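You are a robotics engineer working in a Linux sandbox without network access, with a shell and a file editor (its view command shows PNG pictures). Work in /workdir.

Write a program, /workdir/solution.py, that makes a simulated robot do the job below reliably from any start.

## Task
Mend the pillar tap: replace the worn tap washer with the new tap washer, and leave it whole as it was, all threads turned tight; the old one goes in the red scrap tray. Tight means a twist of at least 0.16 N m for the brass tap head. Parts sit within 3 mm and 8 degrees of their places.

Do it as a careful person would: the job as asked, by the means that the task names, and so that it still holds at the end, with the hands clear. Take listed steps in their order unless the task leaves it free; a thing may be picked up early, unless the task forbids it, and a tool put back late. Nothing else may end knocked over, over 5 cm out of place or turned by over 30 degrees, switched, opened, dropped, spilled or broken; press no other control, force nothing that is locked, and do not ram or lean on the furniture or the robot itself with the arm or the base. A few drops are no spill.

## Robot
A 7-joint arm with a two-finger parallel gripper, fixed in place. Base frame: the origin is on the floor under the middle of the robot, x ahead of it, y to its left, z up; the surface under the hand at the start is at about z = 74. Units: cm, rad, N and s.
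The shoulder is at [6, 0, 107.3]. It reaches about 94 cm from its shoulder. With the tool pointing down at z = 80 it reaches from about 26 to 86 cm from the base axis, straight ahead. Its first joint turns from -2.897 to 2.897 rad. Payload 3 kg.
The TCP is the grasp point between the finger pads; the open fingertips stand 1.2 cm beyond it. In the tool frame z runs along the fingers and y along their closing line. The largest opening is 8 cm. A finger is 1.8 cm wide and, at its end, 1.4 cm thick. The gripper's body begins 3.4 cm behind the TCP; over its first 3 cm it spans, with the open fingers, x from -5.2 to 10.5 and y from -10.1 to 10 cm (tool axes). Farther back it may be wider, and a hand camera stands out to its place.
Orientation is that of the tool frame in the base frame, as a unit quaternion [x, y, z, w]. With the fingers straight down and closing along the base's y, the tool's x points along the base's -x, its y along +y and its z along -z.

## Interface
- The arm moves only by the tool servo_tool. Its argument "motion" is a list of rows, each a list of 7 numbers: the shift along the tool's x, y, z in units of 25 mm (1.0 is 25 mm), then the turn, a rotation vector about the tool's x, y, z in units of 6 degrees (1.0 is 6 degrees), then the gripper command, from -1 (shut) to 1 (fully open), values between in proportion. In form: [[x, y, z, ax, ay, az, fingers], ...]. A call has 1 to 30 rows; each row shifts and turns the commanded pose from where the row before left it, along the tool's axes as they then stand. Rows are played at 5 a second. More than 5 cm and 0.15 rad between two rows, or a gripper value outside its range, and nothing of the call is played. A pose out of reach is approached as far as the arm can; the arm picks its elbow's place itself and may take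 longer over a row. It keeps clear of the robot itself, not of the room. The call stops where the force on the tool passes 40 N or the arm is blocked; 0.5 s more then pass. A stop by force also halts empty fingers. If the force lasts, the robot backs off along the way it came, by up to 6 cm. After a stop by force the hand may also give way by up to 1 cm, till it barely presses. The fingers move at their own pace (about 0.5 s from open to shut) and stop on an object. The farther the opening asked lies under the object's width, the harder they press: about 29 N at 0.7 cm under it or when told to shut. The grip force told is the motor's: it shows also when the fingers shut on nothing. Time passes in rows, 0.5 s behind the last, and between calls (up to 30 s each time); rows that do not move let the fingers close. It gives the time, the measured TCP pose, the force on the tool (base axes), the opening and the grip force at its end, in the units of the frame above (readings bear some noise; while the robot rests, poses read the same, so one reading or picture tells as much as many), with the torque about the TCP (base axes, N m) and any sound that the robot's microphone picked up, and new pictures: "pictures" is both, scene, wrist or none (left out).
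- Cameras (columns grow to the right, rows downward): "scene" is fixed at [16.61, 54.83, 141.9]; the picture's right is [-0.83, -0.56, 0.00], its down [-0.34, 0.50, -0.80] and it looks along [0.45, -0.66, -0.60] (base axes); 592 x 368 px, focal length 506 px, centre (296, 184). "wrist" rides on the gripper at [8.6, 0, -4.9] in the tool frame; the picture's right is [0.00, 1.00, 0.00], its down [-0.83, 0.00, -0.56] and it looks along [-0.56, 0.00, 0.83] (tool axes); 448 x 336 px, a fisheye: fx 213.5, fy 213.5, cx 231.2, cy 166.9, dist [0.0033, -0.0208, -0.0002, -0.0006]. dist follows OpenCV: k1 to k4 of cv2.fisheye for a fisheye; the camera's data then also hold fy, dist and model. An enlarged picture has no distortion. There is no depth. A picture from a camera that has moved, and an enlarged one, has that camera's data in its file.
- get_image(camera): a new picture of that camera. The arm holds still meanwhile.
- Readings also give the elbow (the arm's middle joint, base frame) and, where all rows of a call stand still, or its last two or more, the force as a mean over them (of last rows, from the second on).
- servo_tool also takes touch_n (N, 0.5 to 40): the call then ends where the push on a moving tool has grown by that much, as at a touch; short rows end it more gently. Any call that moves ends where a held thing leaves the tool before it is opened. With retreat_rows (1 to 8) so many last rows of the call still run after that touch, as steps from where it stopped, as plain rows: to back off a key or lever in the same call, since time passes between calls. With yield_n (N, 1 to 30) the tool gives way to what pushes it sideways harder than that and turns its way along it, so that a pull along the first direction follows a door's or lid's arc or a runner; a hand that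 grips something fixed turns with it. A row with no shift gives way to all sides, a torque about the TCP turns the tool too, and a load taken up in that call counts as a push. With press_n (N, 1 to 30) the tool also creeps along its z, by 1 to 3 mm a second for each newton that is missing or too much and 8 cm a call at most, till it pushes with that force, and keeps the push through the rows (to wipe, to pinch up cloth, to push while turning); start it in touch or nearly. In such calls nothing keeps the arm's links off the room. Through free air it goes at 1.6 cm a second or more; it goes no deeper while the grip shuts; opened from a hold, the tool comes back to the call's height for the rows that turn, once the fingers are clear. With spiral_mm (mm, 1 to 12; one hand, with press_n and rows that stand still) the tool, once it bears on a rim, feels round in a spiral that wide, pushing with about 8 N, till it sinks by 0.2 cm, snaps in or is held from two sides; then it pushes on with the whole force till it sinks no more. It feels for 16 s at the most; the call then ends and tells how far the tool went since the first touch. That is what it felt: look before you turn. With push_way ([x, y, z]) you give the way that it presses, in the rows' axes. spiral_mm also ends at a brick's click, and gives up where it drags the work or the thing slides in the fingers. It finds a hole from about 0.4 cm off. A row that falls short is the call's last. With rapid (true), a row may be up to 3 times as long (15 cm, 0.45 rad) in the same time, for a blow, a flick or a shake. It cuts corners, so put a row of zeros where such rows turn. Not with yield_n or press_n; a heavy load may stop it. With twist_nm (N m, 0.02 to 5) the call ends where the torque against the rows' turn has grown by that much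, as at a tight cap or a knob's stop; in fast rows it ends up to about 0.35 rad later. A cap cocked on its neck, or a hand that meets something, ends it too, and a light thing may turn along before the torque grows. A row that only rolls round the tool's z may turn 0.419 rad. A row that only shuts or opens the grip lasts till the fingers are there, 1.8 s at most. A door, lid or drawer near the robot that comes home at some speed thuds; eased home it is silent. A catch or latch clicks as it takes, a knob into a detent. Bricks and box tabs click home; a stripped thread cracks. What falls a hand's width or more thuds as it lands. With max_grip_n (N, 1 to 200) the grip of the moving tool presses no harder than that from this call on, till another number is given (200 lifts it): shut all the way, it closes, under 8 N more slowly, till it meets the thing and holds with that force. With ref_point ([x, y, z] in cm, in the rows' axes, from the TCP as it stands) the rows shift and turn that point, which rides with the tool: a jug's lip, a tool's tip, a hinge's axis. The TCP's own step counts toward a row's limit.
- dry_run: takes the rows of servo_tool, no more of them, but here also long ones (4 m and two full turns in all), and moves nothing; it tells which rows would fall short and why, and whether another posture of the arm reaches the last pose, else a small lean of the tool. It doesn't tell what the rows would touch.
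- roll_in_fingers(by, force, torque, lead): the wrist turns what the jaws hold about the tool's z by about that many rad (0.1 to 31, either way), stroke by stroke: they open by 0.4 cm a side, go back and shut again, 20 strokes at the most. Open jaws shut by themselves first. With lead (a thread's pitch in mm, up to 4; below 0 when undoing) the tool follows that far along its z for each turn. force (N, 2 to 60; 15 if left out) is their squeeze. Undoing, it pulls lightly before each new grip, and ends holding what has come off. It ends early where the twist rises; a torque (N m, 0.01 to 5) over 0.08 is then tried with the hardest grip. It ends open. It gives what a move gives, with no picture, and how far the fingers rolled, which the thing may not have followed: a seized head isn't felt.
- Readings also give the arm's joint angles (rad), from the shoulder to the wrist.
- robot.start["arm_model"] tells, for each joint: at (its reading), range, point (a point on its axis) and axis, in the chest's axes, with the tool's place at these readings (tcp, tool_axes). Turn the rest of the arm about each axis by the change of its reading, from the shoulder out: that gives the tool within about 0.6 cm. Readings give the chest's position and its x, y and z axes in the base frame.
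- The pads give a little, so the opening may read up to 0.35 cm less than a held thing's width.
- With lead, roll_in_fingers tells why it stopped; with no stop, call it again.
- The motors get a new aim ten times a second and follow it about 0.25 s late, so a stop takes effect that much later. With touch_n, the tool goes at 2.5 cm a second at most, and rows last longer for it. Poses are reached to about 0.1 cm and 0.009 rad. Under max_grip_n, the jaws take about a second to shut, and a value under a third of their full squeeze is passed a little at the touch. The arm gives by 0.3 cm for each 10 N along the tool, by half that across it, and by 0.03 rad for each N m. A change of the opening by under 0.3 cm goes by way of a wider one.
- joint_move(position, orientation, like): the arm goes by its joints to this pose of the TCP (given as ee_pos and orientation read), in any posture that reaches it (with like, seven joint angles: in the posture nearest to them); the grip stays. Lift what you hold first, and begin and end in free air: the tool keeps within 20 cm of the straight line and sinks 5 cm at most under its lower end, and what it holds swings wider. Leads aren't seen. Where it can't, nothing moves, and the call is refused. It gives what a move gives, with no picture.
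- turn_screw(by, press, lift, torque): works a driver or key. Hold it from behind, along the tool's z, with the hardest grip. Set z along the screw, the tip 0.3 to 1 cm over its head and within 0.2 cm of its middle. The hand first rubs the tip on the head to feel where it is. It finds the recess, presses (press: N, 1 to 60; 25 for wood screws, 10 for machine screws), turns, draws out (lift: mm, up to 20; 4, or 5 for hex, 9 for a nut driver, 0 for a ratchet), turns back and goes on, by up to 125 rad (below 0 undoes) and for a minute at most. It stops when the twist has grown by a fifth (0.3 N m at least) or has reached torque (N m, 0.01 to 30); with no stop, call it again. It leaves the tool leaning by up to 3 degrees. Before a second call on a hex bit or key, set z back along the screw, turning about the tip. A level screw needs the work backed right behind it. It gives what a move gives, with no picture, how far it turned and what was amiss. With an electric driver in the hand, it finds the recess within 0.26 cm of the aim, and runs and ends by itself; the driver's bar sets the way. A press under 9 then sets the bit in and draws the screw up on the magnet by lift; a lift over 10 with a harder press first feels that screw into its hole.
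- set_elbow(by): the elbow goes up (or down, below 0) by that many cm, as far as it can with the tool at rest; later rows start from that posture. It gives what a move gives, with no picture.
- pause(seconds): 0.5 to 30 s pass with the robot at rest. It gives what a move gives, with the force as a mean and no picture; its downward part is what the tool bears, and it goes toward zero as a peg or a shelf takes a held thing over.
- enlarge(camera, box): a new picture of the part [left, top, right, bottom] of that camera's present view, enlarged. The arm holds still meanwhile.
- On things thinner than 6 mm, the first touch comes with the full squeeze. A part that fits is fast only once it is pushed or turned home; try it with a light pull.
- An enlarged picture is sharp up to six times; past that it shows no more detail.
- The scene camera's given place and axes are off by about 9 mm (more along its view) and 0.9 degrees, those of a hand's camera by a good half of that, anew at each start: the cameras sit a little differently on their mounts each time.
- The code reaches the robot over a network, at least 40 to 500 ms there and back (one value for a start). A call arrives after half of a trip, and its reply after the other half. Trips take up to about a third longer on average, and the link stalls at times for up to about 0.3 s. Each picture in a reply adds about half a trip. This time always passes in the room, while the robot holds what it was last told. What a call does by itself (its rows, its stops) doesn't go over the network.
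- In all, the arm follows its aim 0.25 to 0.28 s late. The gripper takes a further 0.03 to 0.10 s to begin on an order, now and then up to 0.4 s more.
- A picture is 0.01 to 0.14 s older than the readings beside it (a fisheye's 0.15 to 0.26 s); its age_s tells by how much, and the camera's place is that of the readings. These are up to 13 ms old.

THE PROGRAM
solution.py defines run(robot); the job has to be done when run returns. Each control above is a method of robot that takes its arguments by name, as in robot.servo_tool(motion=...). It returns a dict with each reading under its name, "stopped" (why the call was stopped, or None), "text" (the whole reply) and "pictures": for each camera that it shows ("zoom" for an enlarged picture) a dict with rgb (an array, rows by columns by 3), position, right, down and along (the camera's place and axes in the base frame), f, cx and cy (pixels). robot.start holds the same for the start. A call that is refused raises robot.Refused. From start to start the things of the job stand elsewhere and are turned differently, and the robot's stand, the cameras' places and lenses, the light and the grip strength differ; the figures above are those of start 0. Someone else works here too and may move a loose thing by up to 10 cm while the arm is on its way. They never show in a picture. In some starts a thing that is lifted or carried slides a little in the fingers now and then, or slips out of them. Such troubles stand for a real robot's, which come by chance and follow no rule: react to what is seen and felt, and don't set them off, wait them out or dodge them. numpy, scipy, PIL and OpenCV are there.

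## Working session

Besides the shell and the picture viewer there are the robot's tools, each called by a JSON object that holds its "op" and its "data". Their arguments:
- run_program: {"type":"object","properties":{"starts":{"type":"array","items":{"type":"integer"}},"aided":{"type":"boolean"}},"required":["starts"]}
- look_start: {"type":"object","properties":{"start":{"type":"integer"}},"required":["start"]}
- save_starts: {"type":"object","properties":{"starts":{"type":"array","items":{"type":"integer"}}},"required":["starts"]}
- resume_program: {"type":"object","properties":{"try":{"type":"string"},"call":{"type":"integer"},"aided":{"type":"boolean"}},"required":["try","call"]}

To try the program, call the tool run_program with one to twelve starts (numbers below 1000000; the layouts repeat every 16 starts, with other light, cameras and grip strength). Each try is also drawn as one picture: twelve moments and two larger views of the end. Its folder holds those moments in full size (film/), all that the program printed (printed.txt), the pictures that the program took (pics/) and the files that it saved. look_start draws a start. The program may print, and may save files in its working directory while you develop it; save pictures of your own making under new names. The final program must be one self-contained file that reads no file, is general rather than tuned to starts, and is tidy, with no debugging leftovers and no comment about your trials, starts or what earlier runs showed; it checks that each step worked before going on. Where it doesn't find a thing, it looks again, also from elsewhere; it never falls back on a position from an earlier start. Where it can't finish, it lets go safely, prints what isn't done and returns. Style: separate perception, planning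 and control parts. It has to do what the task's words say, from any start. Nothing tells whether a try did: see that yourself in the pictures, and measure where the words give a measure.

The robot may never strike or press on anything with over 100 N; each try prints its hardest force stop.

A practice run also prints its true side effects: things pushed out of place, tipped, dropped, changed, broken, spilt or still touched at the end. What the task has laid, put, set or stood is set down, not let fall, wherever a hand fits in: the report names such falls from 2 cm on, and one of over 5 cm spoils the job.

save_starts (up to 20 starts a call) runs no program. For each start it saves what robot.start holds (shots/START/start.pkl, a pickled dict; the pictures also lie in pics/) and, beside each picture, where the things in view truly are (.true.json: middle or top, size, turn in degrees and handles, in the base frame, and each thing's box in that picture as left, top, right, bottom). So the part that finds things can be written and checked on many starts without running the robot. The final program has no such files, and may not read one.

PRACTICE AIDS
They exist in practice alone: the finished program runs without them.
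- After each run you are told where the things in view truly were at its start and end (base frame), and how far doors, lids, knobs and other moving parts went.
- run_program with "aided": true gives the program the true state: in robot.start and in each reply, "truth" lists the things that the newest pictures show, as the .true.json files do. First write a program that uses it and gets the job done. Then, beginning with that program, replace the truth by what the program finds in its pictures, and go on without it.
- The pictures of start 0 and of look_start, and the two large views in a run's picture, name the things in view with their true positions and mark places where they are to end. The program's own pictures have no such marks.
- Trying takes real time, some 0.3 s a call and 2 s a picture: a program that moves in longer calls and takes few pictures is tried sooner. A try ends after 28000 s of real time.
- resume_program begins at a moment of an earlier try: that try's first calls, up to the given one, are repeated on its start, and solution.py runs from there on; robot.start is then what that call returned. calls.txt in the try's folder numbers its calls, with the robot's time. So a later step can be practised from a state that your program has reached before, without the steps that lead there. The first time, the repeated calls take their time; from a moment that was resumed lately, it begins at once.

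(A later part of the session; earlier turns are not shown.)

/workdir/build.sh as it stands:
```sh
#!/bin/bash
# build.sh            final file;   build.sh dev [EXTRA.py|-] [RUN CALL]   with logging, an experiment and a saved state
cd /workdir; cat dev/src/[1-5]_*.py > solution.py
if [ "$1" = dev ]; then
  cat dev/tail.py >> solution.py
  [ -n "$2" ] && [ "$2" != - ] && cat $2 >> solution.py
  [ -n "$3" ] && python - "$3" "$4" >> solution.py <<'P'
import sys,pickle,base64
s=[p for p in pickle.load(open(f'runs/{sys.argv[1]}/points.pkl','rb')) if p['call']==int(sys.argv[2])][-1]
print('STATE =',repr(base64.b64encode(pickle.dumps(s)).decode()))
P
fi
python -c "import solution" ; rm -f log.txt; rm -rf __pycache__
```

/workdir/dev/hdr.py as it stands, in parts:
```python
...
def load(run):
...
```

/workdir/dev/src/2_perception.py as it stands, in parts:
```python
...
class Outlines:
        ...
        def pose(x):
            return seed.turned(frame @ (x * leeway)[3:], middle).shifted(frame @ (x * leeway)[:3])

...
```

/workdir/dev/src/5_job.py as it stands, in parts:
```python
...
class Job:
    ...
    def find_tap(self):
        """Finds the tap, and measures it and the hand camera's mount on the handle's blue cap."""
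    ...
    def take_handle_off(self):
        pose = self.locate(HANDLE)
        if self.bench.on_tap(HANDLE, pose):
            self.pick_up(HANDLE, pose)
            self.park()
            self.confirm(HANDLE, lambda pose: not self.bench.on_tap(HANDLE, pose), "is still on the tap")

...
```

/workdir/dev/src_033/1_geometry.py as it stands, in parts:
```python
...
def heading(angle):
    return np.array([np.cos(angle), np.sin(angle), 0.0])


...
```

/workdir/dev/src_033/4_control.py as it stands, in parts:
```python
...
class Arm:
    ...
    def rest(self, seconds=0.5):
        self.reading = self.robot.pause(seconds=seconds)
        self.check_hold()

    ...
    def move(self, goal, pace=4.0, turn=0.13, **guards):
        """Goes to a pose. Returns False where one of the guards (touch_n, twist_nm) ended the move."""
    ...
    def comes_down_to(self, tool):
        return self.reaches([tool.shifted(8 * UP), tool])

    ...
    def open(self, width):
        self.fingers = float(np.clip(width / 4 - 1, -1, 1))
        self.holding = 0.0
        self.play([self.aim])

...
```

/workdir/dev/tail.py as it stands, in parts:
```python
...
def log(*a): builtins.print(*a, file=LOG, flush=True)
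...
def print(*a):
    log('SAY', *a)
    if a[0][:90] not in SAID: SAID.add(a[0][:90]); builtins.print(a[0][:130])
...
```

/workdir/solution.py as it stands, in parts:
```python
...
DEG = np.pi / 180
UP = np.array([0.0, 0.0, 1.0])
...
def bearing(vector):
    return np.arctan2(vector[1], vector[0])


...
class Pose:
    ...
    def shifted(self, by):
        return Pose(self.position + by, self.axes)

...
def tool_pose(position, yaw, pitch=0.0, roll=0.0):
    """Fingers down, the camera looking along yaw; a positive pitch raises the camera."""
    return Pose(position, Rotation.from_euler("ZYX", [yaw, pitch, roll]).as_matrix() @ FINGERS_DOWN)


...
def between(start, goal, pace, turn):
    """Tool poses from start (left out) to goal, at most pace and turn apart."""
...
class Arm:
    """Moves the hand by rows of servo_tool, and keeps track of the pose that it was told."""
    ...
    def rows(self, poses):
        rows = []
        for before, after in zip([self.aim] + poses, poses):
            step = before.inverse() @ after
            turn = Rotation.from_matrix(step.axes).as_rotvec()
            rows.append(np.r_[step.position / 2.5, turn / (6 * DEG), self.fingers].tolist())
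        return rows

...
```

View /workdir/runs/033_start106/film.png

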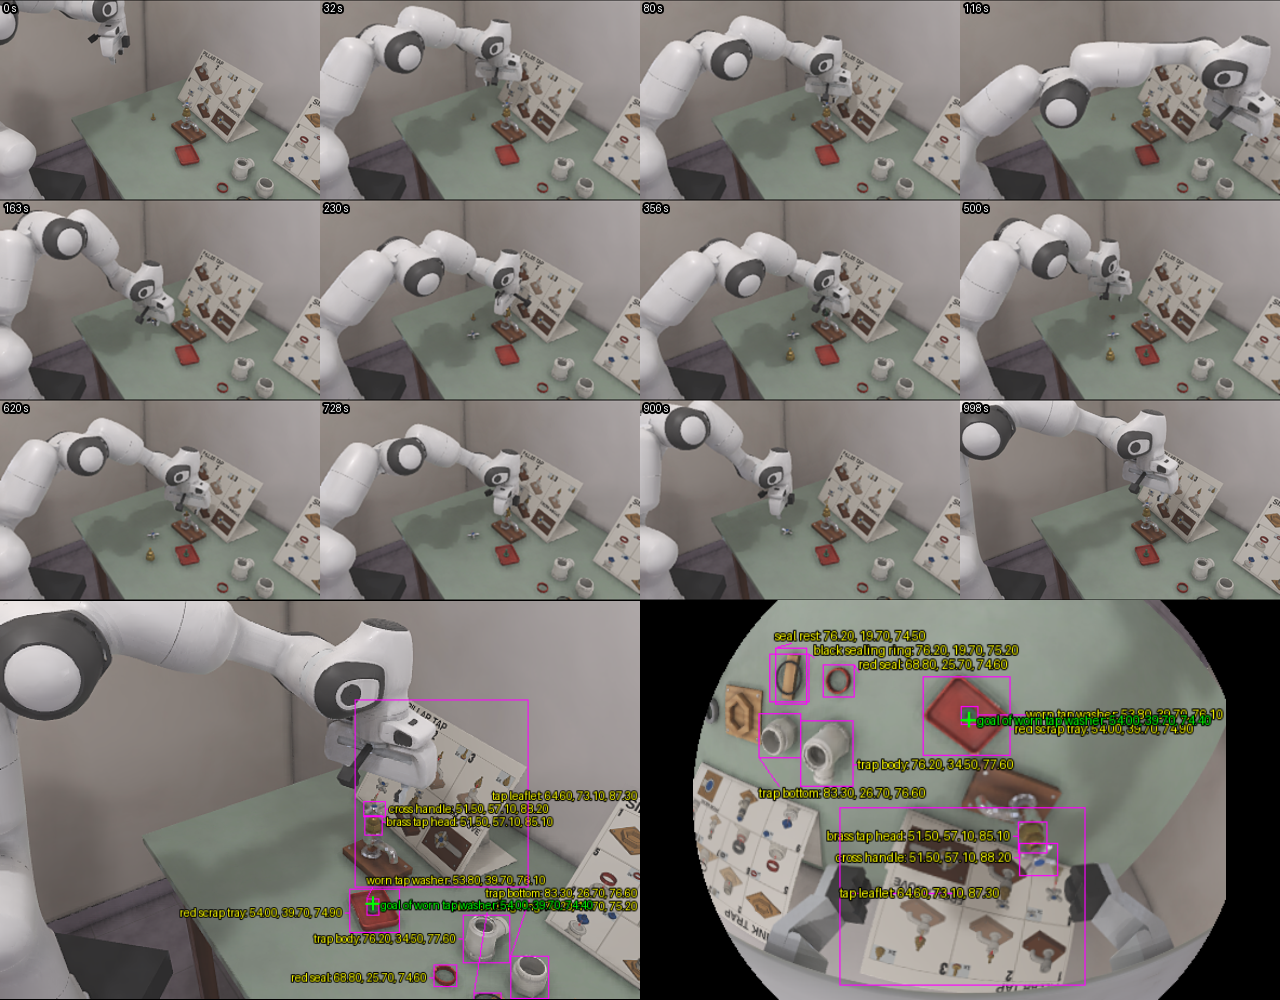

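```bash
cd /workdir && awk '{print $4}' runs/034_start118/calls.txt | uniq -c | awk '{n+=$1; printf "%s x%s(%d) ", $2,$1,n} n>2000{exit}' | cut -c1-2500; echo; sed -n '60,90p' runs/034_start118/calls.txt; cat dev/slips.py; cat dev/tail.py
```

```text
get_image x2(2) servo_tool x2(4) get_image x1(5) servo_tool x1(6) get_image x1(7) servo_tool x1(8) get_image x1(9) dry_run x2(11) servo_tool x2(13) pause x1(14) enlarge x1(15) dry_run x2(17) servo_tool x2(19) pause x1(20) enlarge x1(21) dry_run x1(22) servo_tool x2(24) pause x1(25) enlarge x1(26) dry_run x3(29) servo_tool x2(31) pause x1(32) enlarge x1(33) dry_run x1(34) servo_tool x2(36) pause x1(37) enlarge x1(38) dry_run x1(39) servo_tool x1(40) pause x1(41) enlarge x1(42) servo_tool x3(45) pause x1(46) enlarge x1(47) servo_tool x3(50) pause x1(51) enlarge x1(52) dry_run x1(53) servo_tool x11(64) dry_run x594(658) servo_tool x1(659) pause x1(660) enlarge x1(661) servo_tool x2(663) dry_run x594(1257) servo_tool x1(1258) pause x1(1259) enlarge x1(1260) servo_tool x2(1262) dry_run x594(1856) servo_tool x1(1857) pause x1(1858) enlarge x1(1859) servo_tool x2(1861) dry_run x1(1862) servo_tool x2(1864) pause x1(1865) enlarge x1(1866) dry_run x1(1867) get_image x1(1868) servo_tool x7(1875) pause x1(1876) enlarge x1(1877) servo_tool x1(1878) pause x1(1879) enlarge x1(1880) servo_tool x2(1882) pause x1(1883) enlarge x1(1884) servo_tool x1(1885) pause x1(1886) enlarge x1(1887) servo_tool x59(1946) dry_run x1(1947) servo_tool x2(1949) pause x1(1950) enlarge x1(1951) dry_run x1(1952) get_image x1(1953) servo_tool x7(1960) pause x1(1961) enlarge x1(1962) servo_tool x1(1963) pause x1(1964) enlarge x1(1965) servo_tool x2(1967) pause x1(1968) enlarge x1(1969) servo_tool x1(1970) pause x1(1971) enlarge x1(1972) dry_run x1(1973) servo_tool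 x11(1984) get_image x1(1985) dry_run x1(1986) servo_tool x2(1988) pause x1(1989) enlarge x1(1990) dry_run x1(1991) get_image x1(1992) servo_tool x7(1999) pause x1(2000) enlarge x1(2001) 

60 58.8 s servo_tool
61 59.5 s servo_tool
62 61.3 s servo_tool
63 63.1 s servo_tool
64 64.1 s servo_tool
65 64.5 s dry_run
66 64.6 s dry_run
67 64.6 s dry_run
68 64.7 s dry_run
69 64.8 s dry_run
70 64.8 s dry_run
71 64.9 s dry_run
72 65.0 s dry_run
73 65.1 s dry_run
74 65.1 s dry_run
75 65.2 s dry_run
76 65.3 s dry_run
77 65.3 s dry_run
78 65.4 s dry_run
79 65.5 s dry_run
80 65.6 s dry_run
81 65.6 s dry_run
82 65.7 s dry_run
83 65.8 s dry_run
84 66.0 s dry_run
85 66.0 s dry_run
86 66.1 s dry_run
87 66.2 s dry_run
88 66.2 s dry_run
89 66.3 s dry_run
90 66.4 s dry_run
import glob,re,sys,pickle,numpy as np
np.set_printoptions(precision=1,suppress=True)
for d in sorted(sum((glob.glob(f'runs/{r}_start*') for r in sys.argv[1:]),[])):
    L=open(d+'/log.txt').read().split('\n')
    try: tap=pickle.load(open(d+'/points.pkl','rb'))[-1]['tap']
    except Exception: continue
    loc=lambda p:(np.array(p)-tap[0])@tap[1]
    for i,l in enumerate(L):
        if l.startswith('SAY') and 'slipped' in l:
            mv=[x for x in L[max(0,i-8):i] if ' p=[' in x][-2:]
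            P=[np.array(re.search(r'p=\[(.*?)\]',x)[1].split(),float) for x in mv]
            nx=next((x for x in L[i:] if x.startswith('EST') and 'None' not in x),'')
            m=re.search(r'EST. (.*?) at call \d+ \[(.*?)\].*tilt=(\S+)',nx)
            print(d[5:],l[20:34],loc(P[0]),'->',loc(P[1]),'stop' if 'left the' in mv[-1] else '    ','|',m and (m[1],str(loc(np.array(m[2].split(),float))),m[3]))


# ------------------------------------------------------------------ dev only
import builtins, pickle, time, traceback, base64
np.set_printoptions(precision=2, suppress=True, linewidth=220)
LOG = open('log.txt', 'w')
MAXCALLS = 1100; TRUTH = {}; SHOTS = []; CALLS = [0]
NAMES = {HANDLE: ('cross handle', 45), HEAD: ('brass tap head', 90), WORN: ('worn tap washer', 0), NEW: ('new tap washer', 0)}
def log(*a): builtins.print(*a, file=LOG, flush=True)
SAID = set()
def print(*a):
    log('SAY', *a)
    if a[0][:90] not in SAID: SAID.add(a[0][:90]); builtins.print(a[0][:130])
class Spy:
    def __init__(s, r): s.r = r; s.last = s.start = r.start; s.Refused = r.Refused
    def __getattr__(s, name):
        def call(**k):
            CALLS[0] += 1
            if CALLS[0] > MAXCALLS: raise RuntimeError('too many calls')
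            l = getattr(s.r, name)(**k)
            if l.get('ee_pos') is not None: s.last = l
            for t in l.get('truth', []):
                if 'centre' in t: TRUTH[t['name']] = t
            for c, p in (l.get('pictures') or {}).items():
                SHOTS.append(dict(pic=p, tag=f'{CALLS[0]} {c}', K=dict(TRUTH), w=s.last['width'], p=s.last['ee_pos'], q=s.last['orientation']))
            opts = {a: b for a, b in k.items() if a != 'motion'}
            if name == 'servo_tool':
                P = Pose(l['ee_pos'], Rotation.from_quat(l['orientation']).as_matrix())
                heard = [x for x in l['text'].split('\n') if x.startswith('heard')]
                log(f"  {CALLS[0]} n={len(k['motion'])} {opts or ''} p={P.position} a={(tool_angles(P)/DEG).round(1)} F={l['force']} Tz={l['wrist_torque'][2]} w={l['width']} g={l['finger_force']}", (l['stopped'] or '')[:70], *heard)
            elif name == 'dry_run': log(f"  {CALLS[0]} dry", l['text'][:200].replace('\n', ' | '))
            return l
        return call
def against(part, pose):
    t = TRUTH.get(NAMES[part][0])
    if pose is None or t is None: return ''
    return f"err={pose.place(part.middle) - t['centre']} tilt={pose.tilt/DEG:.1f}/{t['tilt']} dyaw={wrapped(pose.yaw - (t['yaw'] + NAMES[part][1]) * DEG, part.symmetry)/DEG:.1f}"
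def wrap(owner, name, after):
    f = owner[name] if isinstance(owner, dict) else getattr(owner, name)
    def g(*a, **k):
        t0 = time.process_time(); r = f(*a, **k); after(r, time.process_time() - t0, *a); return r
    owner.__setitem__(name, g) if isinstance(owner, dict) else setattr(owner, name, g)
class LM(list):
    def __getitem__(s, i): v = max(s, default=0); s.clear(); return v
LASTMATCH = LM()
wrap(Outlines, 'match', lambda r, t, *a: LASTMATCH.append(r))
_still = Job.check_still
def still(job, *a):
    try: _still(job, *a)
    finally: m = LASTMATCH[0]; m and log(f'  still {m:.2f}')
Job.check_still = still
_grasp = Job.grasp
def grasp(job, part, pose, g):
    if g.width != part.grip_width or g.tool.tilt < 3: log('PINCH' if g.width else f'GRAB open {g.opening:.1f}', part.name, 'at', pose.local(g.tool.position), 'angles', tool_angles(g.tool) / DEG, 'then', np.array(best_pitch(part, g.tool.inverse() @ pose)) / [1, DEG])
    _grasp(job, part, pose, g)
Job.grasp = grasp
wrap(globals(), 'upright_handle', lambda r, t, *a: r and log(f'ESTc handle at call {CALLS[0]}', r.position, against(HANDLE, r), f'match=1.00 {t:.1f}s'))
for _n in ('track_pose', 'search_pose'): wrap(globals(), _n, lambda r, t, part, *a, _n=_n: log(f'EST{_n[0]} {part.name} at call {CALLS[0]}', None if r is None else r.position, against(part, r), f'match={LASTMATCH[0]:.2f} {t:.1f}s'))
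def _grip(r, t, part, view, tool, grip):
    log(f'GRIP {part.name} at call {CALLS[0]}', None if r is None else f"shift={r.place(part.middle) - grip.place(part.middle)} swing={Rotation.from_matrix(r.axes @ grip.axes.T).as_rotvec()/DEG}", 'new', r and against(part, tool @ r), 'old', against(part, tool @ grip), f'match={LASTMATCH[0]:.2f} {t:.1f}s')
wrap(globals(), 'estimate_grip', _grip)
wrap(globals(), 'calibrate', lambda r, t, s, c: log('CAL', len(s), r[0].position, Rotation.from_matrix(r[0].axes).as_rotvec() / DEG, 'cap', r[1], 'true', TRUTH.get('cross handle', {}).get('centre'), f'misfit {r[2]:.3f}'))
def pack(job):
    P = lambda p: None if p is None else (p.position, p.axes)
    b = job.bench
    return dict(call=CALLS[0], aim=P(job.arm.aim), fingers=job.arm.fingers, holding=job.arm.holding, hues=job.eyes.hues, mount=P(job.eyes.mounts['wrist']), on_tool=P(job.eyes.on_tool),
                lens={k: (v if k != 'rgb' else None) for k, v in job.eyes.lens.items()}, homes={k.name: P(v) for k, v in job.homes.items()}, lost={k.name: v for k, v in job.lost.items()},
                held=job.held and job.held.name, grip=P(job.grip), tap=P(b.tap), tray=P(b.tray), parts={k.name: P(v) for k, v in b.parts.items()}, covered=b.covered, spares=b.spares, clutter=b.clutter.astype(np.float16))
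def unpack(robot, s):
    P = lambda p: None if p is None else Pose(*p); N = {p.name: p for p in NAMES}
    job = Job.__new__(Job); job.troubles = (Mishap, robot.Refused); CALLS[0] = s['call']
    job.arm = a = Arm.__new__(Arm); a.robot = robot; a.reading = robot.start; a.aim = P(s['aim']); a.fingers = s['fingers']; a.holding = s['holding'] and robot.start['width']
    job.eyes = e = Eyes.__new__(Eyes); e.robot, e.arm = robot, a; e.lens = dict(s['lens'], rgb=np.zeros((336, 448, 3))); e.on_tool = P(s['on_tool']); e.hues = s['hues']; e.mounts = dict(scene=Pose([0, 0, 0]), wrist=P(s['mount']))
    job.bench = b = Bench.__new__(Bench); b.tap = P(s['tap']); b.table = b.tap.z; b.tray = P(s['tray']); b.parts = {N[k]: P(v) for k, v in s['parts'].items()}; b.spares = s.get('spares', []); b.covered = s['covered'] if 'covered' in s else cover(b, s); b.clutter = s['clutter'].astype(float)
    job.homes = {N[k]: P(v) for k, v in s['homes'].items()}; job.lost = {N[k]: v for k, v in s['lost'].items()}; job.held = s['held'] and N[s['held']]; job.grip = P(s['grip'])
    for k, v in vars(FRESH).items():
        if k[0] != '_': vars(job).setdefault(k, v)
    return job
class FRESH: foiled = []; doubted = []; lean = None; dropped = set(); rethreads = 0
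def cover(b, s):
    c = np.zeros((54, 240), bool); o = s['clutter'].astype(float) - b.tap.position
    c[np.hypot(o[:, 0], o[:, 1]).round().astype(int) - 1, np.round(np.arctan2(o[:, 1], o[:, 0]) * 240 / 2 / np.pi).astype(int) % 240] = True
    return c
POINTS = []; SKIP = []
_empty = Job.empty_hand; _persist = Job.persist; STEP = ['']
def persist(job, name, step):
    if SKIP:
        if name != SKIP[0]: return True
        SKIP.clear()
    STEP[0] = name; return _persist(job, name, step)
def empty_hand(job):
    if job.bench is not None:
        POINTS.append(dict(pack(job), step=STEP[0])); log(f'STEP {STEP[0]} POINT call={CALLS[0]} t={job.arm.reading["t"]}')
    _empty(job)
Job.persist = persist; Job.empty_hand = empty_hand
STATE = None; EXPERIMENT = None
def run(robot):
    spy = Spy(robot)
    try:
        if STATE:
            s = pickle.loads(base64.b64decode(STATE)); job = unpack(spy, s); SKIP.append(s['step'])
        else: job = Job(spy)
        EXPERIMENT(job) if EXPERIMENT else job.run()
    except Exception:
        log(traceback.format_exc()); print(traceback.format_exc()[-150:])
    pickle.dump(POINTS, open('points.pkl', 'wb')); pickle.dump(SHOTS, open('shots.pkl', 'wb'))
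```

View /workdir/runs/034_start118/film.png

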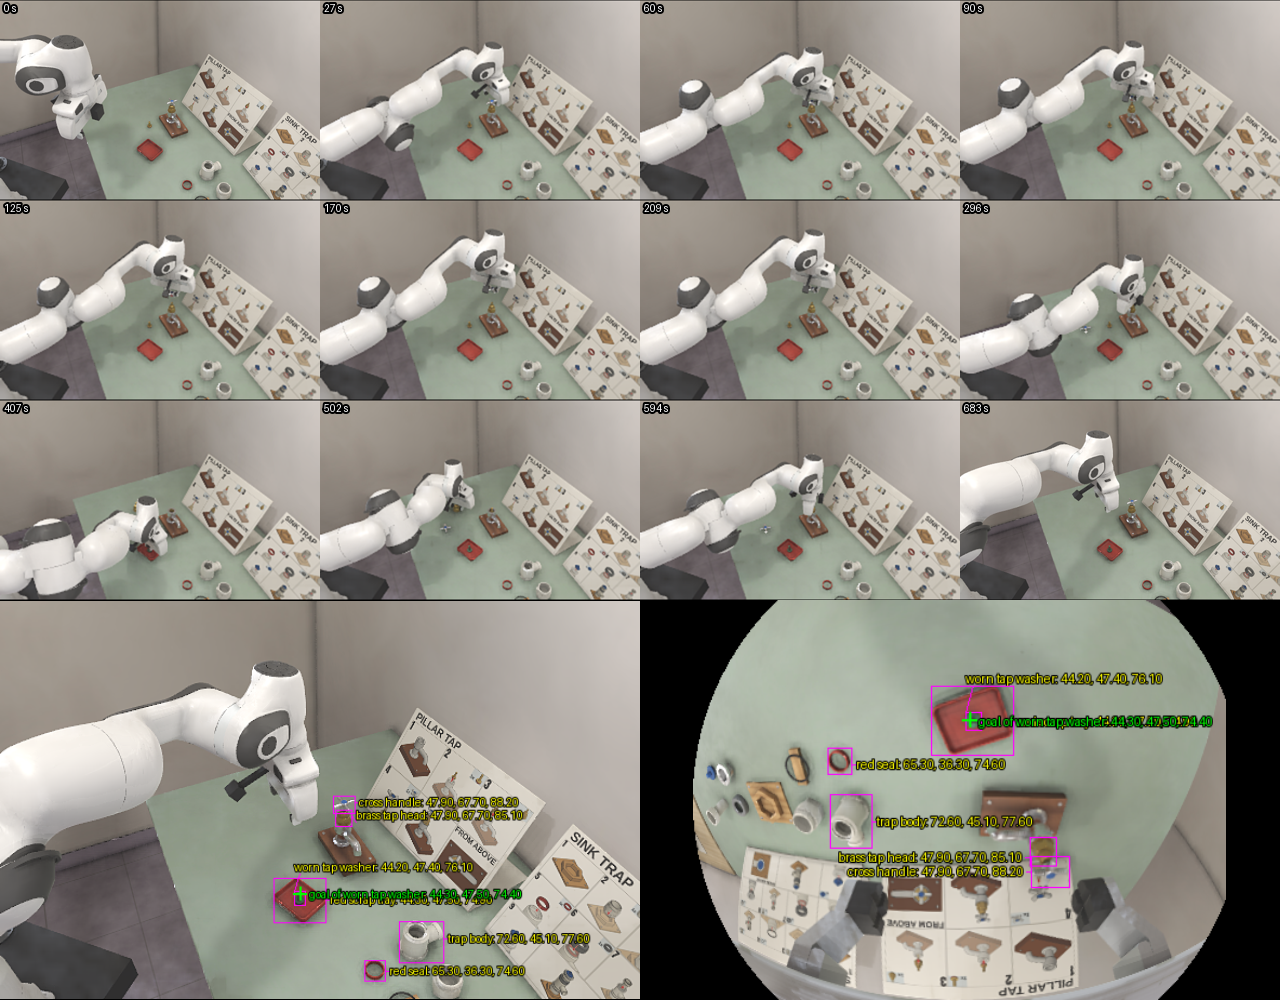

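```bash
cd /workdir && cp solution.py dev/sol_034.py && cp -r dev/src dev/src_034 && cat >> solution.py <<'P'

def run(robot):
    np.set_printoptions(precision=2, suppress=True, linewidth=200)
    arm = Arm(robot); arm.fingers = -1.0
    print(list(robot.start)); print(robot.start["text"][:900])
    for j in robot.start.get("arm_model", {}).get("joints", []) if isinstance(robot.start.get("arm_model"), dict) else robot.start.get("arm_model", []): print(j)
    for spot, turn in (([35, 55, 75.6], 0), ([35, 55, 75.6], 80), ([30, 45, 75.6], -40)):
        tool = tool_pose(spot, bearing(spot) + turn * DEG)
        route = [tool.shifted(8 * UP), tool]
        poses = [pose for start, goal in zip([arm.aim] + route, route) for pose in between(start, goal, 30, 1.0)]
        print(len(poses), robot.dry_run(motion=arm.rows(poses))["text"])
P
awk '{print $4}' runs/033_start102/calls.txt | head -70 | uniq -c | awk '{n+=$1; printf "%s x%s(%d) ", $2,$1,n}'
```

```text
get_image x2(2) servo_tool x2(4) get_image x1(5) servo_tool x1(6) get_image x1(7) servo_tool x1(8) get_image x1(9) dry_run x2(11) servo_tool x2(13) pause x1(14) enlarge x1(15) dry_run x1(16) servo_tool x1(17) pause x1(18) enlarge x1(19) dry_run x1(20) servo_tool x2(22) pause x1(23) enlarge x1(24) dry_run x1(25) servo_tool x2(27) pause x1(28) enlarge x1(29) dry_run x1(30) servo_tool x1(31) pause x1(32) enlarge x1(33) dry_run x3(36) servo_tool x2(38) pause x1(39) enlarge x1(40) dry_run x1(41) servo_tool x2(43) pause x1(44) enlarge x1(45) servo_tool x2(47) pause x1(48) enlarge x1(49) servo_tool x1(50) pause x1(51) enlarge x1(52) dry_run x1(53) servo_tool x9(62) dry_run x1(63) servo_tool x2(65) pause x1(66) enlarge x1(67) dry_run x1(68) get_image x1(69) servo_tool x1(70) 
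```

{"op": "resume_program", "data": {"try": "034_start118", "call": 64}}

```text
start 118: the program ran to its end; ended at 64 s after 3 calls; force stops 2, the hardest at 50 N; side effects: none; picture: runs/035_start118/film.png
truly, at the start (base frame, cm): new tap washer middle [38.4, 61.8, 75.7], turned -128.0 degrees; brass tap head middle [47.9, 67.7, 85.1], turned -45.0 degrees; cross handle middle [47.9, 67.7, 88.2], turned -45.0 degrees; scrap tray top [44.2, 47.5, 74.4], turned -23.0 degrees
truly, at the end (base frame, cm): new tap washer middle [38.4, 61.8, 75.7], turned -128.0 degrees; brass tap head middle [47.9, 67.7, 85.1], turned -26.0 degrees; cross handle middle [48.0, 67.7, 88.2], turned -5.0 degrees; scrap tray top [44.2, 47.5, 74.4], turned -23.0 degrees; tap leaflet middle [70.9, 78.3, 87.3], turned -39.0 degrees; red scrap tray middle [44.2, 47.5, 74.9], turned -23.0 degrees; trap body middle [72.6, 45.1, 77.6], turned 45.0 degrees; red seal middle [65.3, 36.3, 74.6], turned -45.0 degrees; trap bottom middle [79.8, 37.3, 76.6], turned -45.0 degrees; black sealing ring middle [72.7, 30.3, 75.2], turned -45.0 degrees; seal rest middle [72.7, 30.3, 74.5], turned -45.0 degrees
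['stopped', 'text', 't', 'ee_pos', 'orientation', 'force', 'wrist_torque', 'width', 'finger_force', 'joint angles', 'elbow', "joints allow a turn about the tool's z of", 'chest position', 'chest axes', 'stops so far', 'pictures', 'arm_model']
t: 64.2
ee_pos: [52.91, 64.95, 89.61]
orientation: [0.39, 0.876, 0.242, 0.145]
force: [-0.6, -0.4, 0.4]
wrist_torque: [-0.04, 0.0, -0.01]
width: 0.0
finger_force: 30.4
joint angles: [1.817, 1.424, -1.306, 1.415, 1.511, 0.773, 1.213]
elbow: [6.03, 32.38, 109.77]
joints allow a turn about the tool's z of: [0.698, -4.887]
chest position: [-0.0, 0.01, 107.29]
chest axes: [[1.0, 0.0, 0.0], [0.0, 1.0, 0.0], [0.0, 0.0, 1.0]]
stops so far: 2, the hardest at 50 N
3 every row is in reach
5 every row is in reach
3 every row is in reach
```

```bash
cd /workdir && python - <<'P'
s=open('dev/tail.py').read()
s=s.replace('''g={l['finger_force']}", (l['stopped']''','''g={l['finger_force']} q={np.array(l['joint angles'])} e={l['elbow'][2]}" + ' OOR' * ('out of reach' in l['text']), (l['stopped']''')
s=s.replace("l['text'][:200].replace","l['text'][:400].replace")
open('dev/tail.py','w').write(s)
P
cat > /tmp/x.py <<'P'
MAXCALLS = 80
def EXPERIMENT(job):
    job.find_tap(); job.take_handle_off()
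P
bash build.sh dev /tmp/x.py
```

```text
(no output)
```

{"op": "run_program", "data": {"starts": [118], "aided": true}}

```text
start 118: the program ran to its end; ended at 88 s after 80 calls; force stops 0; side effects: none; picture: runs/036_start118/film.png
truly, at the start (base frame, cm): new tap washer middle [38.4, 61.8, 75.7], turned -128.0 degrees; brass tap head middle [47.9, 67.7, 85.1], turned -45.0 degrees; cross handle middle [47.9, 67.7, 88.2], turned -45.0 degrees; scrap tray top [44.2, 47.5, 74.4], turned -23.0 degrees
truly, at the end (base frame, cm): new tap washer middle [38.4, 61.8, 75.7], turned -128.0 degrees; brass tap head middle [47.9, 67.7, 85.1], turned -45.0 degrees; cross handle middle [27.9, 55.7, 75.0], turned -57.0 degrees; scrap tray top [44.2, 47.5, 74.4], turned -23.0 degrees; red scrap tray middle [44.2, 47.5, 74.9], turned -23.0 degrees; red seal middle [65.3, 36.3, 74.6], turned -45.0 degrees
LLS[0] > MAXCALLS: raise RuntimeError('too many calls')
                            ^^^^^^^^^^^^^^^^^^^^^^^^^^^^^^^^^^^^
RuntimeEr
```

```bash
cd /workdir && sed -e 's/ F=\[[^]]*\]//' -e 's/ Tz=[^ ]*//' runs/036_start118/log.txt | cut -c1-330; python -c "
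import pickle,glob
for f in glob.glob('shots/*/start.pkl')[:1]:
    s=pickle.load(open(f,'rb')); print(s['arm_model'])"
```

```text
  3 n=1  p=[ 35.69  22.03 115.28] a=[0. 0. 0.] w=8.0 g=0.2 q=[ 0.61 -0.6   0.02  2.44  0.01  1.31  0.62] e=138.12 
  4 n=9  p=[ 38.66  55.53 105.75] a=[55.   0.1 -0.2] w=8.0 g=0.1 q=[ 0.83  0.31  0.24  1.7  -0.08  1.15  0.13] e=134.93 
  6 n=11  p=[ 43.39  61.38 105.93] a=[-25.   -0.   -0.2] w=8.0 g=0.0 q=[ 0.98  0.57  0.06  1.29 -0.03  1.29  1.48] e=129.56 
  8 n=22  p=[ 43.3   61.35 106.11] a=[135.    0.2  -0.2] w=8.0 g=0.1 q=[ 0.71  0.6   0.45  1.29 -0.26  1.3  -1.2 ] e=129.44 
  10 dry would fall short: row 1 (row 1: the arm is stretched; short by 1.5 cm and 0.0 rad; no clear posture reaches the last pose from here; it does with the tool turned by [0.367, -0.367, 0.0] rad about the base axes)
  11 dry every row is in reach
  12 n=6  p=[ 41.32  68.77 106.04] a=[94.8  0.2  0.1] w=8.0 g=0.1 q=[ 0.96  0.91  0.32  0.73 -0.25  1.53 -0.48] e=120.45 
  13 n=2  p=[42.29 70.68 99.58] a=[95.  -0.2 -0. ] w=8.0 g=0.0 q=[ 1.06  1.2   0.15  0.35 -0.14  1.59 -0.54] e=111.04 
CAL 1 [-0.05  0.09  0.01] [-0.02 -0.01 -0.01] cap [47.44 67.74 89.34] true [47.9, 67.7, 88.2] misfit 0.000
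  16 dry would fall short: row 1 (row 1: the arm is stretched; short by 6.7 cm and 0.75 rad; no clear posture reaches the last pose from here; it does with the tool turned by [0.506, 0.07, -0.122] rad about the base axes)
  17 dry every row is in reach
  18 n=7  p=[47.06 67.27 99.63] a=[ 54.9 -20.1   0.2] w=8.0 g=0.1 q=[ 1.1   0.66 -0.1   1.42  0.06  0.72  0.04] e=127.29 
  19 n=1  p=[47.43 67.72 96.32] a=[ 55.  -20.    0.1] w=8.0 g=0.1 q=[ 1.09  0.72 -0.09  1.4   0.06  0.68  0.04] e=125.81 
CAL 2 [-0.13  0.1   0.1 ] [-0.04 -0.01 -0.01] cap [47.39 67.63 89.75] true [47.9, 67.7, 88.2] misfit 0.000
  22 dry every row is in reach
  23 n=4  p=[47.31 67.72 96.39] a=[54.7  0.  19.7] w=8.0 g=0.0 q=[ 0.9   1.01  0.1   0.81  0.27  1.34 -0.07] e=117.27 
  24 n=1  p=[47.46 67.78 94.82] a=[54.7 -0.  19.8] w=8.0 g=0.0 q=[ 0.9   1.02  0.1   0.81  0.27  1.32 -0.08] e=116.62 
CAL 3 [-0.51 -0.13  0.26] [ 0.03 -0.12  0.03] cap [47.89 67.66 89.18] true [47.9, 67.7, 88.2] misfit 0.002
  27 dry would fall short: row 1 (row 1: the arm is stretched; short by 0.5 cm and 0.541 rad; no clear posture reaches the last pose from here; it does with the tool turned by [0.454, -0.244, 0.122] rad about the base axes)
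  28 dry every row is in reach
  29 n=12  p=[47.84 67.68 94.76] a=[-25.5  -0.1   0.1] w=8.0 g=0.0 q=[ 1.12  1.06 -0.24  0.75  0.21  1.35  1.4 ] e=115.98 
  30 n=1  p=[47.78 67.77 92.19] a=[-25.2  -0.1   0.1] w=8.0 g=0.2 q=[ 1.13  1.07 -0.24  0.79  0.21  1.3   1.39] e=115.44 
CAL 4 [-0.52 -0.11  0.22] [ 0.   -0.14 -0.08] cap [47.93 67.7  89.16] true [47.9, 67.7, 88.2] misfit 0.004
  33 dry every row is in reach
  34 n=11  p=[47.94 67.75 92.28] a=[54.7 -0.1  0.1] w=8.0 g=0.1 q=[ 1.06  1.07 -0.09  0.77  0.08  1.3   0.04] e=115.52 
  35 n=1  p=[47.83 67.73 91.14] a=[54.6 -0.1  0.1] w=8.0 g=0.1 q=[ 1.06  1.07 -0.09  0.8   0.08  1.27  0.04] e=115.46 
CAL 5 [-0.55 -0.11  0.2 ] [ 0.02 -0.06 -0.04] cap [47.93 67.68 89.16] true [47.9, 67.7, 88.2] misfit 0.007
  38 dry every row is in reach
  39 n=1  p=[47.84 67.71 92.11] a=[54.5  0.   0.2] w=8.0 g=0.1 q=[ 1.06  1.06 -0.09  0.79  0.08  1.29  0.04] e=115.09 
  40 n=11  p=[47.88 67.71 92.1 ] a=[134.7   0.    0. ] w=8.0 g=0.0 q=[ 0.96  1.06  0.12  0.79 -0.1   1.29 -1.3 ] e=115.29 
CAL 6 [-0.53 -0.11  0.2 ] [ 0.01 -0.09 -0.1 ] cap [47.94 67.7  89.16] true [47.9, 67.7, 88.2] misfit 0.008
  43 dry every row is in reach
  44 n=11  p=[47.88 67.78 92.12] a=[214.6  -0.1   0.1] w=8.0 g=0.1 q=[ 0.88  1.09  0.31  0.77 -0.28  1.32 -2.64] e=114.94 
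CAL 7 [-0.53 -0.11  0.2 ] [ 0.01 -0.09 -0.1 ] cap [47.94 67.7  89.16] true [47.9, 67.7, 88.2] misfit 0.007
  47 n=1  p=[47.89 67.74 92.69] a=[214.6  -0.1   0.1] w=8.0 g=0.1 q=[ 0.88  1.09  0.31  0.76 -0.28  1.33 -2.64] e=115.14 
  48 n=18  p=[47.71 65.75 92.72] a=[84.6 -0.2  0.2] w=8.0 g=0.2 q=[ 1.02  0.93 -0.04  1.01  0.04  1.2  -0.49] e=119.51 
  51 n=13  p=[45.8  67.93 92.65] a=[-5.4 -0.1  0.3] w=8.0 g=0.0 q=[ 1.17  0.99 -0.24  0.92  0.21  1.24  1.06] e=117.68 
ESTc handle at call 53 [47.93 67.71 87.25] err=[0.03 0.01 0.  ] tilt=0.0/0 dyaw=1.0 match=1.00 0.0s
  54 dry every row is in reach
  55 n=13  p=[47.83 67.75 92.72] a=[91.3 -0.   0.2] w=8.0 g=0.2 q=[ 1.01  1.06  0.02  0.78 -0.02  1.31 -0.57] e=115.71 
  56 n=1  p=[47.83 67.75 92.72] a=[91.  0.  0.] w=8.0 g=0.1 q=[ 1.01  1.06  0.02  0.78 -0.02  1.31 -0.56] e=115.71 
  57 n=1  p=[47.83 67.73 92.63] a=[91.  0.  0.] w=4.39 g=0.1 q=[ 1.01  1.06  0.02  0.78 -0.02  1.3  -0.56] e=115.71 
  58 n=3  p=[47.86 67.75 91.16] a=[91.  0.  0.] w=4.39 g=0.0 q=[ 1.03  1.07 -0.04  0.79  0.04  1.28 -0.58] e=115.09 
  59 n=1  p=[47.86 67.75 91.15] a=[91.  0.  0.] w=4.39 g=0.2 q=[ 1.03  1.07 -0.04  0.79  0.04  1.28 -0.58] e=115.09 
  60 n=1  p=[47.9  67.64 91.15] a=[91.  -0.   0.2] w=4.39 g=0.1 q=[ 1.03  1.07 -0.04  0.81  0.04  1.27 -0.58] e=115.34 
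  61 n=1  p=[47.99 67.68 91.17] a=[91.  0.  0.] w=4.39 g=0.1 q=[ 1.03  1.07 -0.04  0.79  0.04  1.28 -0.58] e=115.2 
  62 n=6 {'touch_n': 5} p=[47.89 67.73 88.88] a=[91.  0.  0.] w=4.39 g=0.1 q=[ 1.03  1.09 -0.04  0.81  0.04  1.24 -0.58] e=114.17 
  63 n=1  p=[47.89 67.72 88.88] a=[91.  0.  0.] w=4.39 g=0.1 q=[ 1.03  1.09 -0.04  0.81  0.04  1.24 -0.58] e=114.49 
  64 n=3 {'max_grip_n': 22} p=[47.93 67.75 88.88] a=[91.1  0.   0. ] w=3.04 g=22.7 q=[ 1.03  1.1  -0.04  0.81  0.04  1.24 -0.58] e=114.5 
  65 n=6  p=[47.92 67.65 90.43] a=[91.1  0.   0. ] w=3.04 g=22.0 q=[ 1.03  1.07 -0.04  0.81  0.03  1.26 -0.59] e=115.35  heard: pop
  66 n=2  p=[47.89 67.65 91.82] a=[91.1  0.   0. ] w=3.04 g=22.7 q=[ 1.03  1.06 -0.03  0.8   0.03  1.28 -0.58] e=115.6 
  67 dry every row is in reach
  68 n=10  p=[27.83 55.75 92.14] a=[78.2 -0.3 -0.1] w=3.03 g=22.7 q=[ 1.24  0.34 -0.05  2.03  0.02  0.77 -0.18] e=134.44 
  69 n=4  p=[28.01 55.8  82.8 ] a=[78.3 -0.2 -0.1] w=3.03 g=22.2 q=[ 1.26  0.52 -0.06  2.03  0.05  0.59 -0.21] e=130.67 
GRIP handle at call 71 shift=[0. 0. 0.] swing=[0. 0. 0.] new err=[0.02 0.01 0.01] tilt=0.1/0 dyaw=0.3 old err=[0.02 0.01 0.01] tilt=0.1/0 dyaw=0.3 match=0.75 0.2s
  72 dry every row is in reach
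  74 n=3  p=[27.99 55.73 78.18] a=[78.3 -0.1 -0.1] w=3.03 g=22.2 q=[ 1.24  0.62 -0.05  2.01  0.05  0.51 -0.21] e=128.42 
  75 n=18 {'touch_n': 2.5} p=[27.95 55.65 75.68] a=[78.3 -0.1 -0.1] w=3.03 g=23.0 q=[ 1.24  0.68 -0.04  2.    0.05  0.47 -0.21] e=127.02 stopped in row 16: the force on the tool changed by as much as was ask
  76 n=1  p=[27.95 55.65 75.68] a=[78.3 -0.1 -0.1] w=4.44 g=0.2 q=[ 1.24  0.68 -0.04  2.    0.05  0.47 -0.21] e=127.02 
  77 n=2  p=[27.95 55.65 78.39] a=[78.4 -0.1 -0.1] w=4.44 g=0.1 q=[ 1.24  0.61 -0.04  2.01  0.04  0.51 -0.2 ] e=128.67 
  78 n=3  p=[27.76 55.64 86.99] a=[78.2 -0.1 -0.1] w=4.44 g=0.0 q=[ 1.24  0.43 -0.04  2.05  0.02  0.67 -0.18] e=132.82 
  79 n=3  p=[28.06 53.64 87.02] a=[93.6 -0.1 -0.2] w=4.44 g=0.1 q=[ 1.17  0.39  0.01  2.12 -0.01  0.64 -0.45] e=133.58 
  80 n=1  p=[28.08 53.66 87.03] a=[93.7 -0.   0.3] w=8.02 g=0.0 q=[ 1.17  0.39  0.01  2.11 -0.    0.65 -0.46] e=133.54 
Traceback (most recent call last):
  File "solution.py", line 1799, in run
    EXPERIMENT(job) if EXPERIMENT else job.run()
    ~~~~~~~~~~^^^^^
  File "solution.py", line 1805, in EXPERIMENT
    job.find_tap(); job.take_handle_off()
                    ~~~~~~~~~~~~~~~~~~~^^
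  File "solution.py", line 1292, in take_handle_off
    self.confirm(HANDLE, lambda pose: not self.bench.on_tap(HANDLE, pose), "is still on the tap")
    ~~~~~~~~~~~~^^^^^^^^^^^^^^^^^^^^^^^^^^^^^^^^^^^^^^^^^^^^^^^^^^^^^^^^^^^^^^^^^^^^^^^^^^^^^^^^^
  File "solution.py", line 1466, in confirm
    if not test(self.locate(part)):
                ~~~~~~~~~~~^^^^^^
  File "solution.py", line 1424, in locate
    if self.inspect(part, near, bench.parts[part]):
       ~~~~~~~~~~~~^^^^^^^^^^^^^^^^^^^^^^^^^^^^^^^
  File "solution.py", line 1455, in inspect
    views.append(self.eyes.close_up(near, part.size + (1.5 if expected else 3.5)))
                 ~~~~~~~~~~~~~~~~~~^^^^^^^^^^^^^^^^^^^^^^^^^^^^^^^^^^^^^^^^^^^^^^
  File "solution.py", line 1165, in close_up
    self.arm.rest()
    ~~~~~~~~~~~~~^^
  File "solution.py", line 1086, in rest
    self.reading = self.robot.pause(seconds=seconds)
                   ~~~~~~~~~~~~~~~~^^^^^^^^^^^^^^^^^
  File "solution.py", line 1715, in call
    if CALLS[0] > MAXCALLS: raise RuntimeError('too many calls')
                            ^^^^^^^^^^^^^^^^^^^^^^^^^^^^^^^^^^^^
RuntimeError: too many calls

SAY LLS[0] > MAXCALLS: raise RuntimeError('too many calls')
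                            ^^^^^^^^^^^^^^^^^^^^^^^^^^^^^^^^^^^^
RuntimeError: too many calls

{'at': [0.9046, -0.24714, 0.00297, 2.30401, 0.0007, 1.08472, 0.90705], 'range': [[-2.86234, 2.86234], [-1.72788, 1.72788], [-2.86234, 2.86234], [0.10472, 3.03687], [-2.86234, 2.86234], [-0.57596, 3.12414], [-3.64774, 2.07694]], 'point': [[6.0, 0.0, 0.0], [6.0, 0.0, 0.0], [1.22, -6.08, 30.64], [6.15, 0.23, 32.66], [29.43, 30.01, 22.01], [29.43, 30.01, 22.01], [34.85, 36.94, 11.31]], 'axis': [[0.0, 0.0, 1.0], [-0.7862, 0.618, 0.0], [-0.1512, -0.1923, 0.9696], [-0.7879, 0.6158, -0.0007], [0.5447, 0.6964, -0.4672], [-0.7877, 0.6161, -0.0001], [0.0, -0.0001, -1.0]], 'slides': [False, False, False, False, False, False, False], 'tcp': [34.85, 36.94, 1.31], 'tool_axes': [[-1.0, 0.0, 0.0], [0.0, 1.0, -0.0001], [0.0, -0.0001, -1.0]]}
```

```bash
cd /workdir && cat > /tmp/x.py <<'P'
MAXCALLS = 400
def EXPERIMENT(job):
    arm = job.arm; robot = arm.robot
    def show(t): log('SHOW', t, np.array(arm.reading['joint angles']), arm.reading['elbow'], arm.pose.position, arm.reading['stopped'], arm.reading['text'][-0:][:0])
    def dry():
        for spot, turn in (([28, 55.7, 75.6], 15), ([35, 45, 75.6], 80)):
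            arm.comes_down_to(tool_pose(spot, bearing(spot) + turn * DEG))
    way = bearing([42.3, 70.7])
    arm.move(tool_pose([36, 58, 106], way))
    for extra in (0, 0.2, 0.4, 0.8):
        arm.move(tool_pose([41.32, 68.77, 106.0], 95 * DEG))
        arm.move(tool_pose(np.array([42.29, 70.68, 99.58]) + extra * heading(way), 95 * DEG)); arm.rest(); show(f'limit+{extra}')
        dry()
        arm.move(tool_pose([47.06, 67.27, 99.63], 55 * DEG, -20 * DEG)); show('back')
        arm.move(tool_pose([47.9, 67.7, 93], 91 * DEG)); show('over tap'); dry()
    for by in (-6, -6, -10, 40, 40):
        t = arm.reading['t']; arm.reading = robot.set_elbow(by=by); show(f'elbow {by} {arm.reading["t"] - t:.1f}s'); log(arm.reading['text'][-200:].replace('\n', '|')); dry()
P
bash build.sh dev /tmp/x.py
```

```text
(no output)
```

{"op": "run_program", "data": {"starts": [118], "aided": true}}

```text
start 118: the program ran to its end; ended at 46 s after 52 calls; force stops 0; side effects: none; picture: runs/037_start118/film.png
truly, at the start (base frame, cm): new tap washer middle [38.4, 61.8, 75.7], turned -128.0 degrees; brass tap head middle [47.9, 67.7, 85.1], turned -45.0 degrees; cross handle middle [47.9, 67.7, 88.2], turned -45.0 degrees; scrap tray top [44.2, 47.5, 74.4], turned -23.0 degrees
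truly, at the end (base frame, cm): new tap washer middle [38.4, 61.8, 75.7], turned -128.0 degrees; brass tap head middle [47.9, 67.7, 85.1], turned -45.0 degrees; cross handle middle [47.9, 67.7, 88.2], turned -45.0 degrees; scrap tray top [44.2, 47.5, 74.4], turned -23.0 degrees; tap leaflet middle [70.9, 78.3, 87.3], turned -39.0 degrees; red scrap tray middle [44.2, 47.5, 74.9], turned -23.0 degrees; trap body middle [72.6, 45.1, 77.6], turned 45.0 degrees; red seal middle [65.3, 36.3, 74.6], turned -45.0 degrees
```

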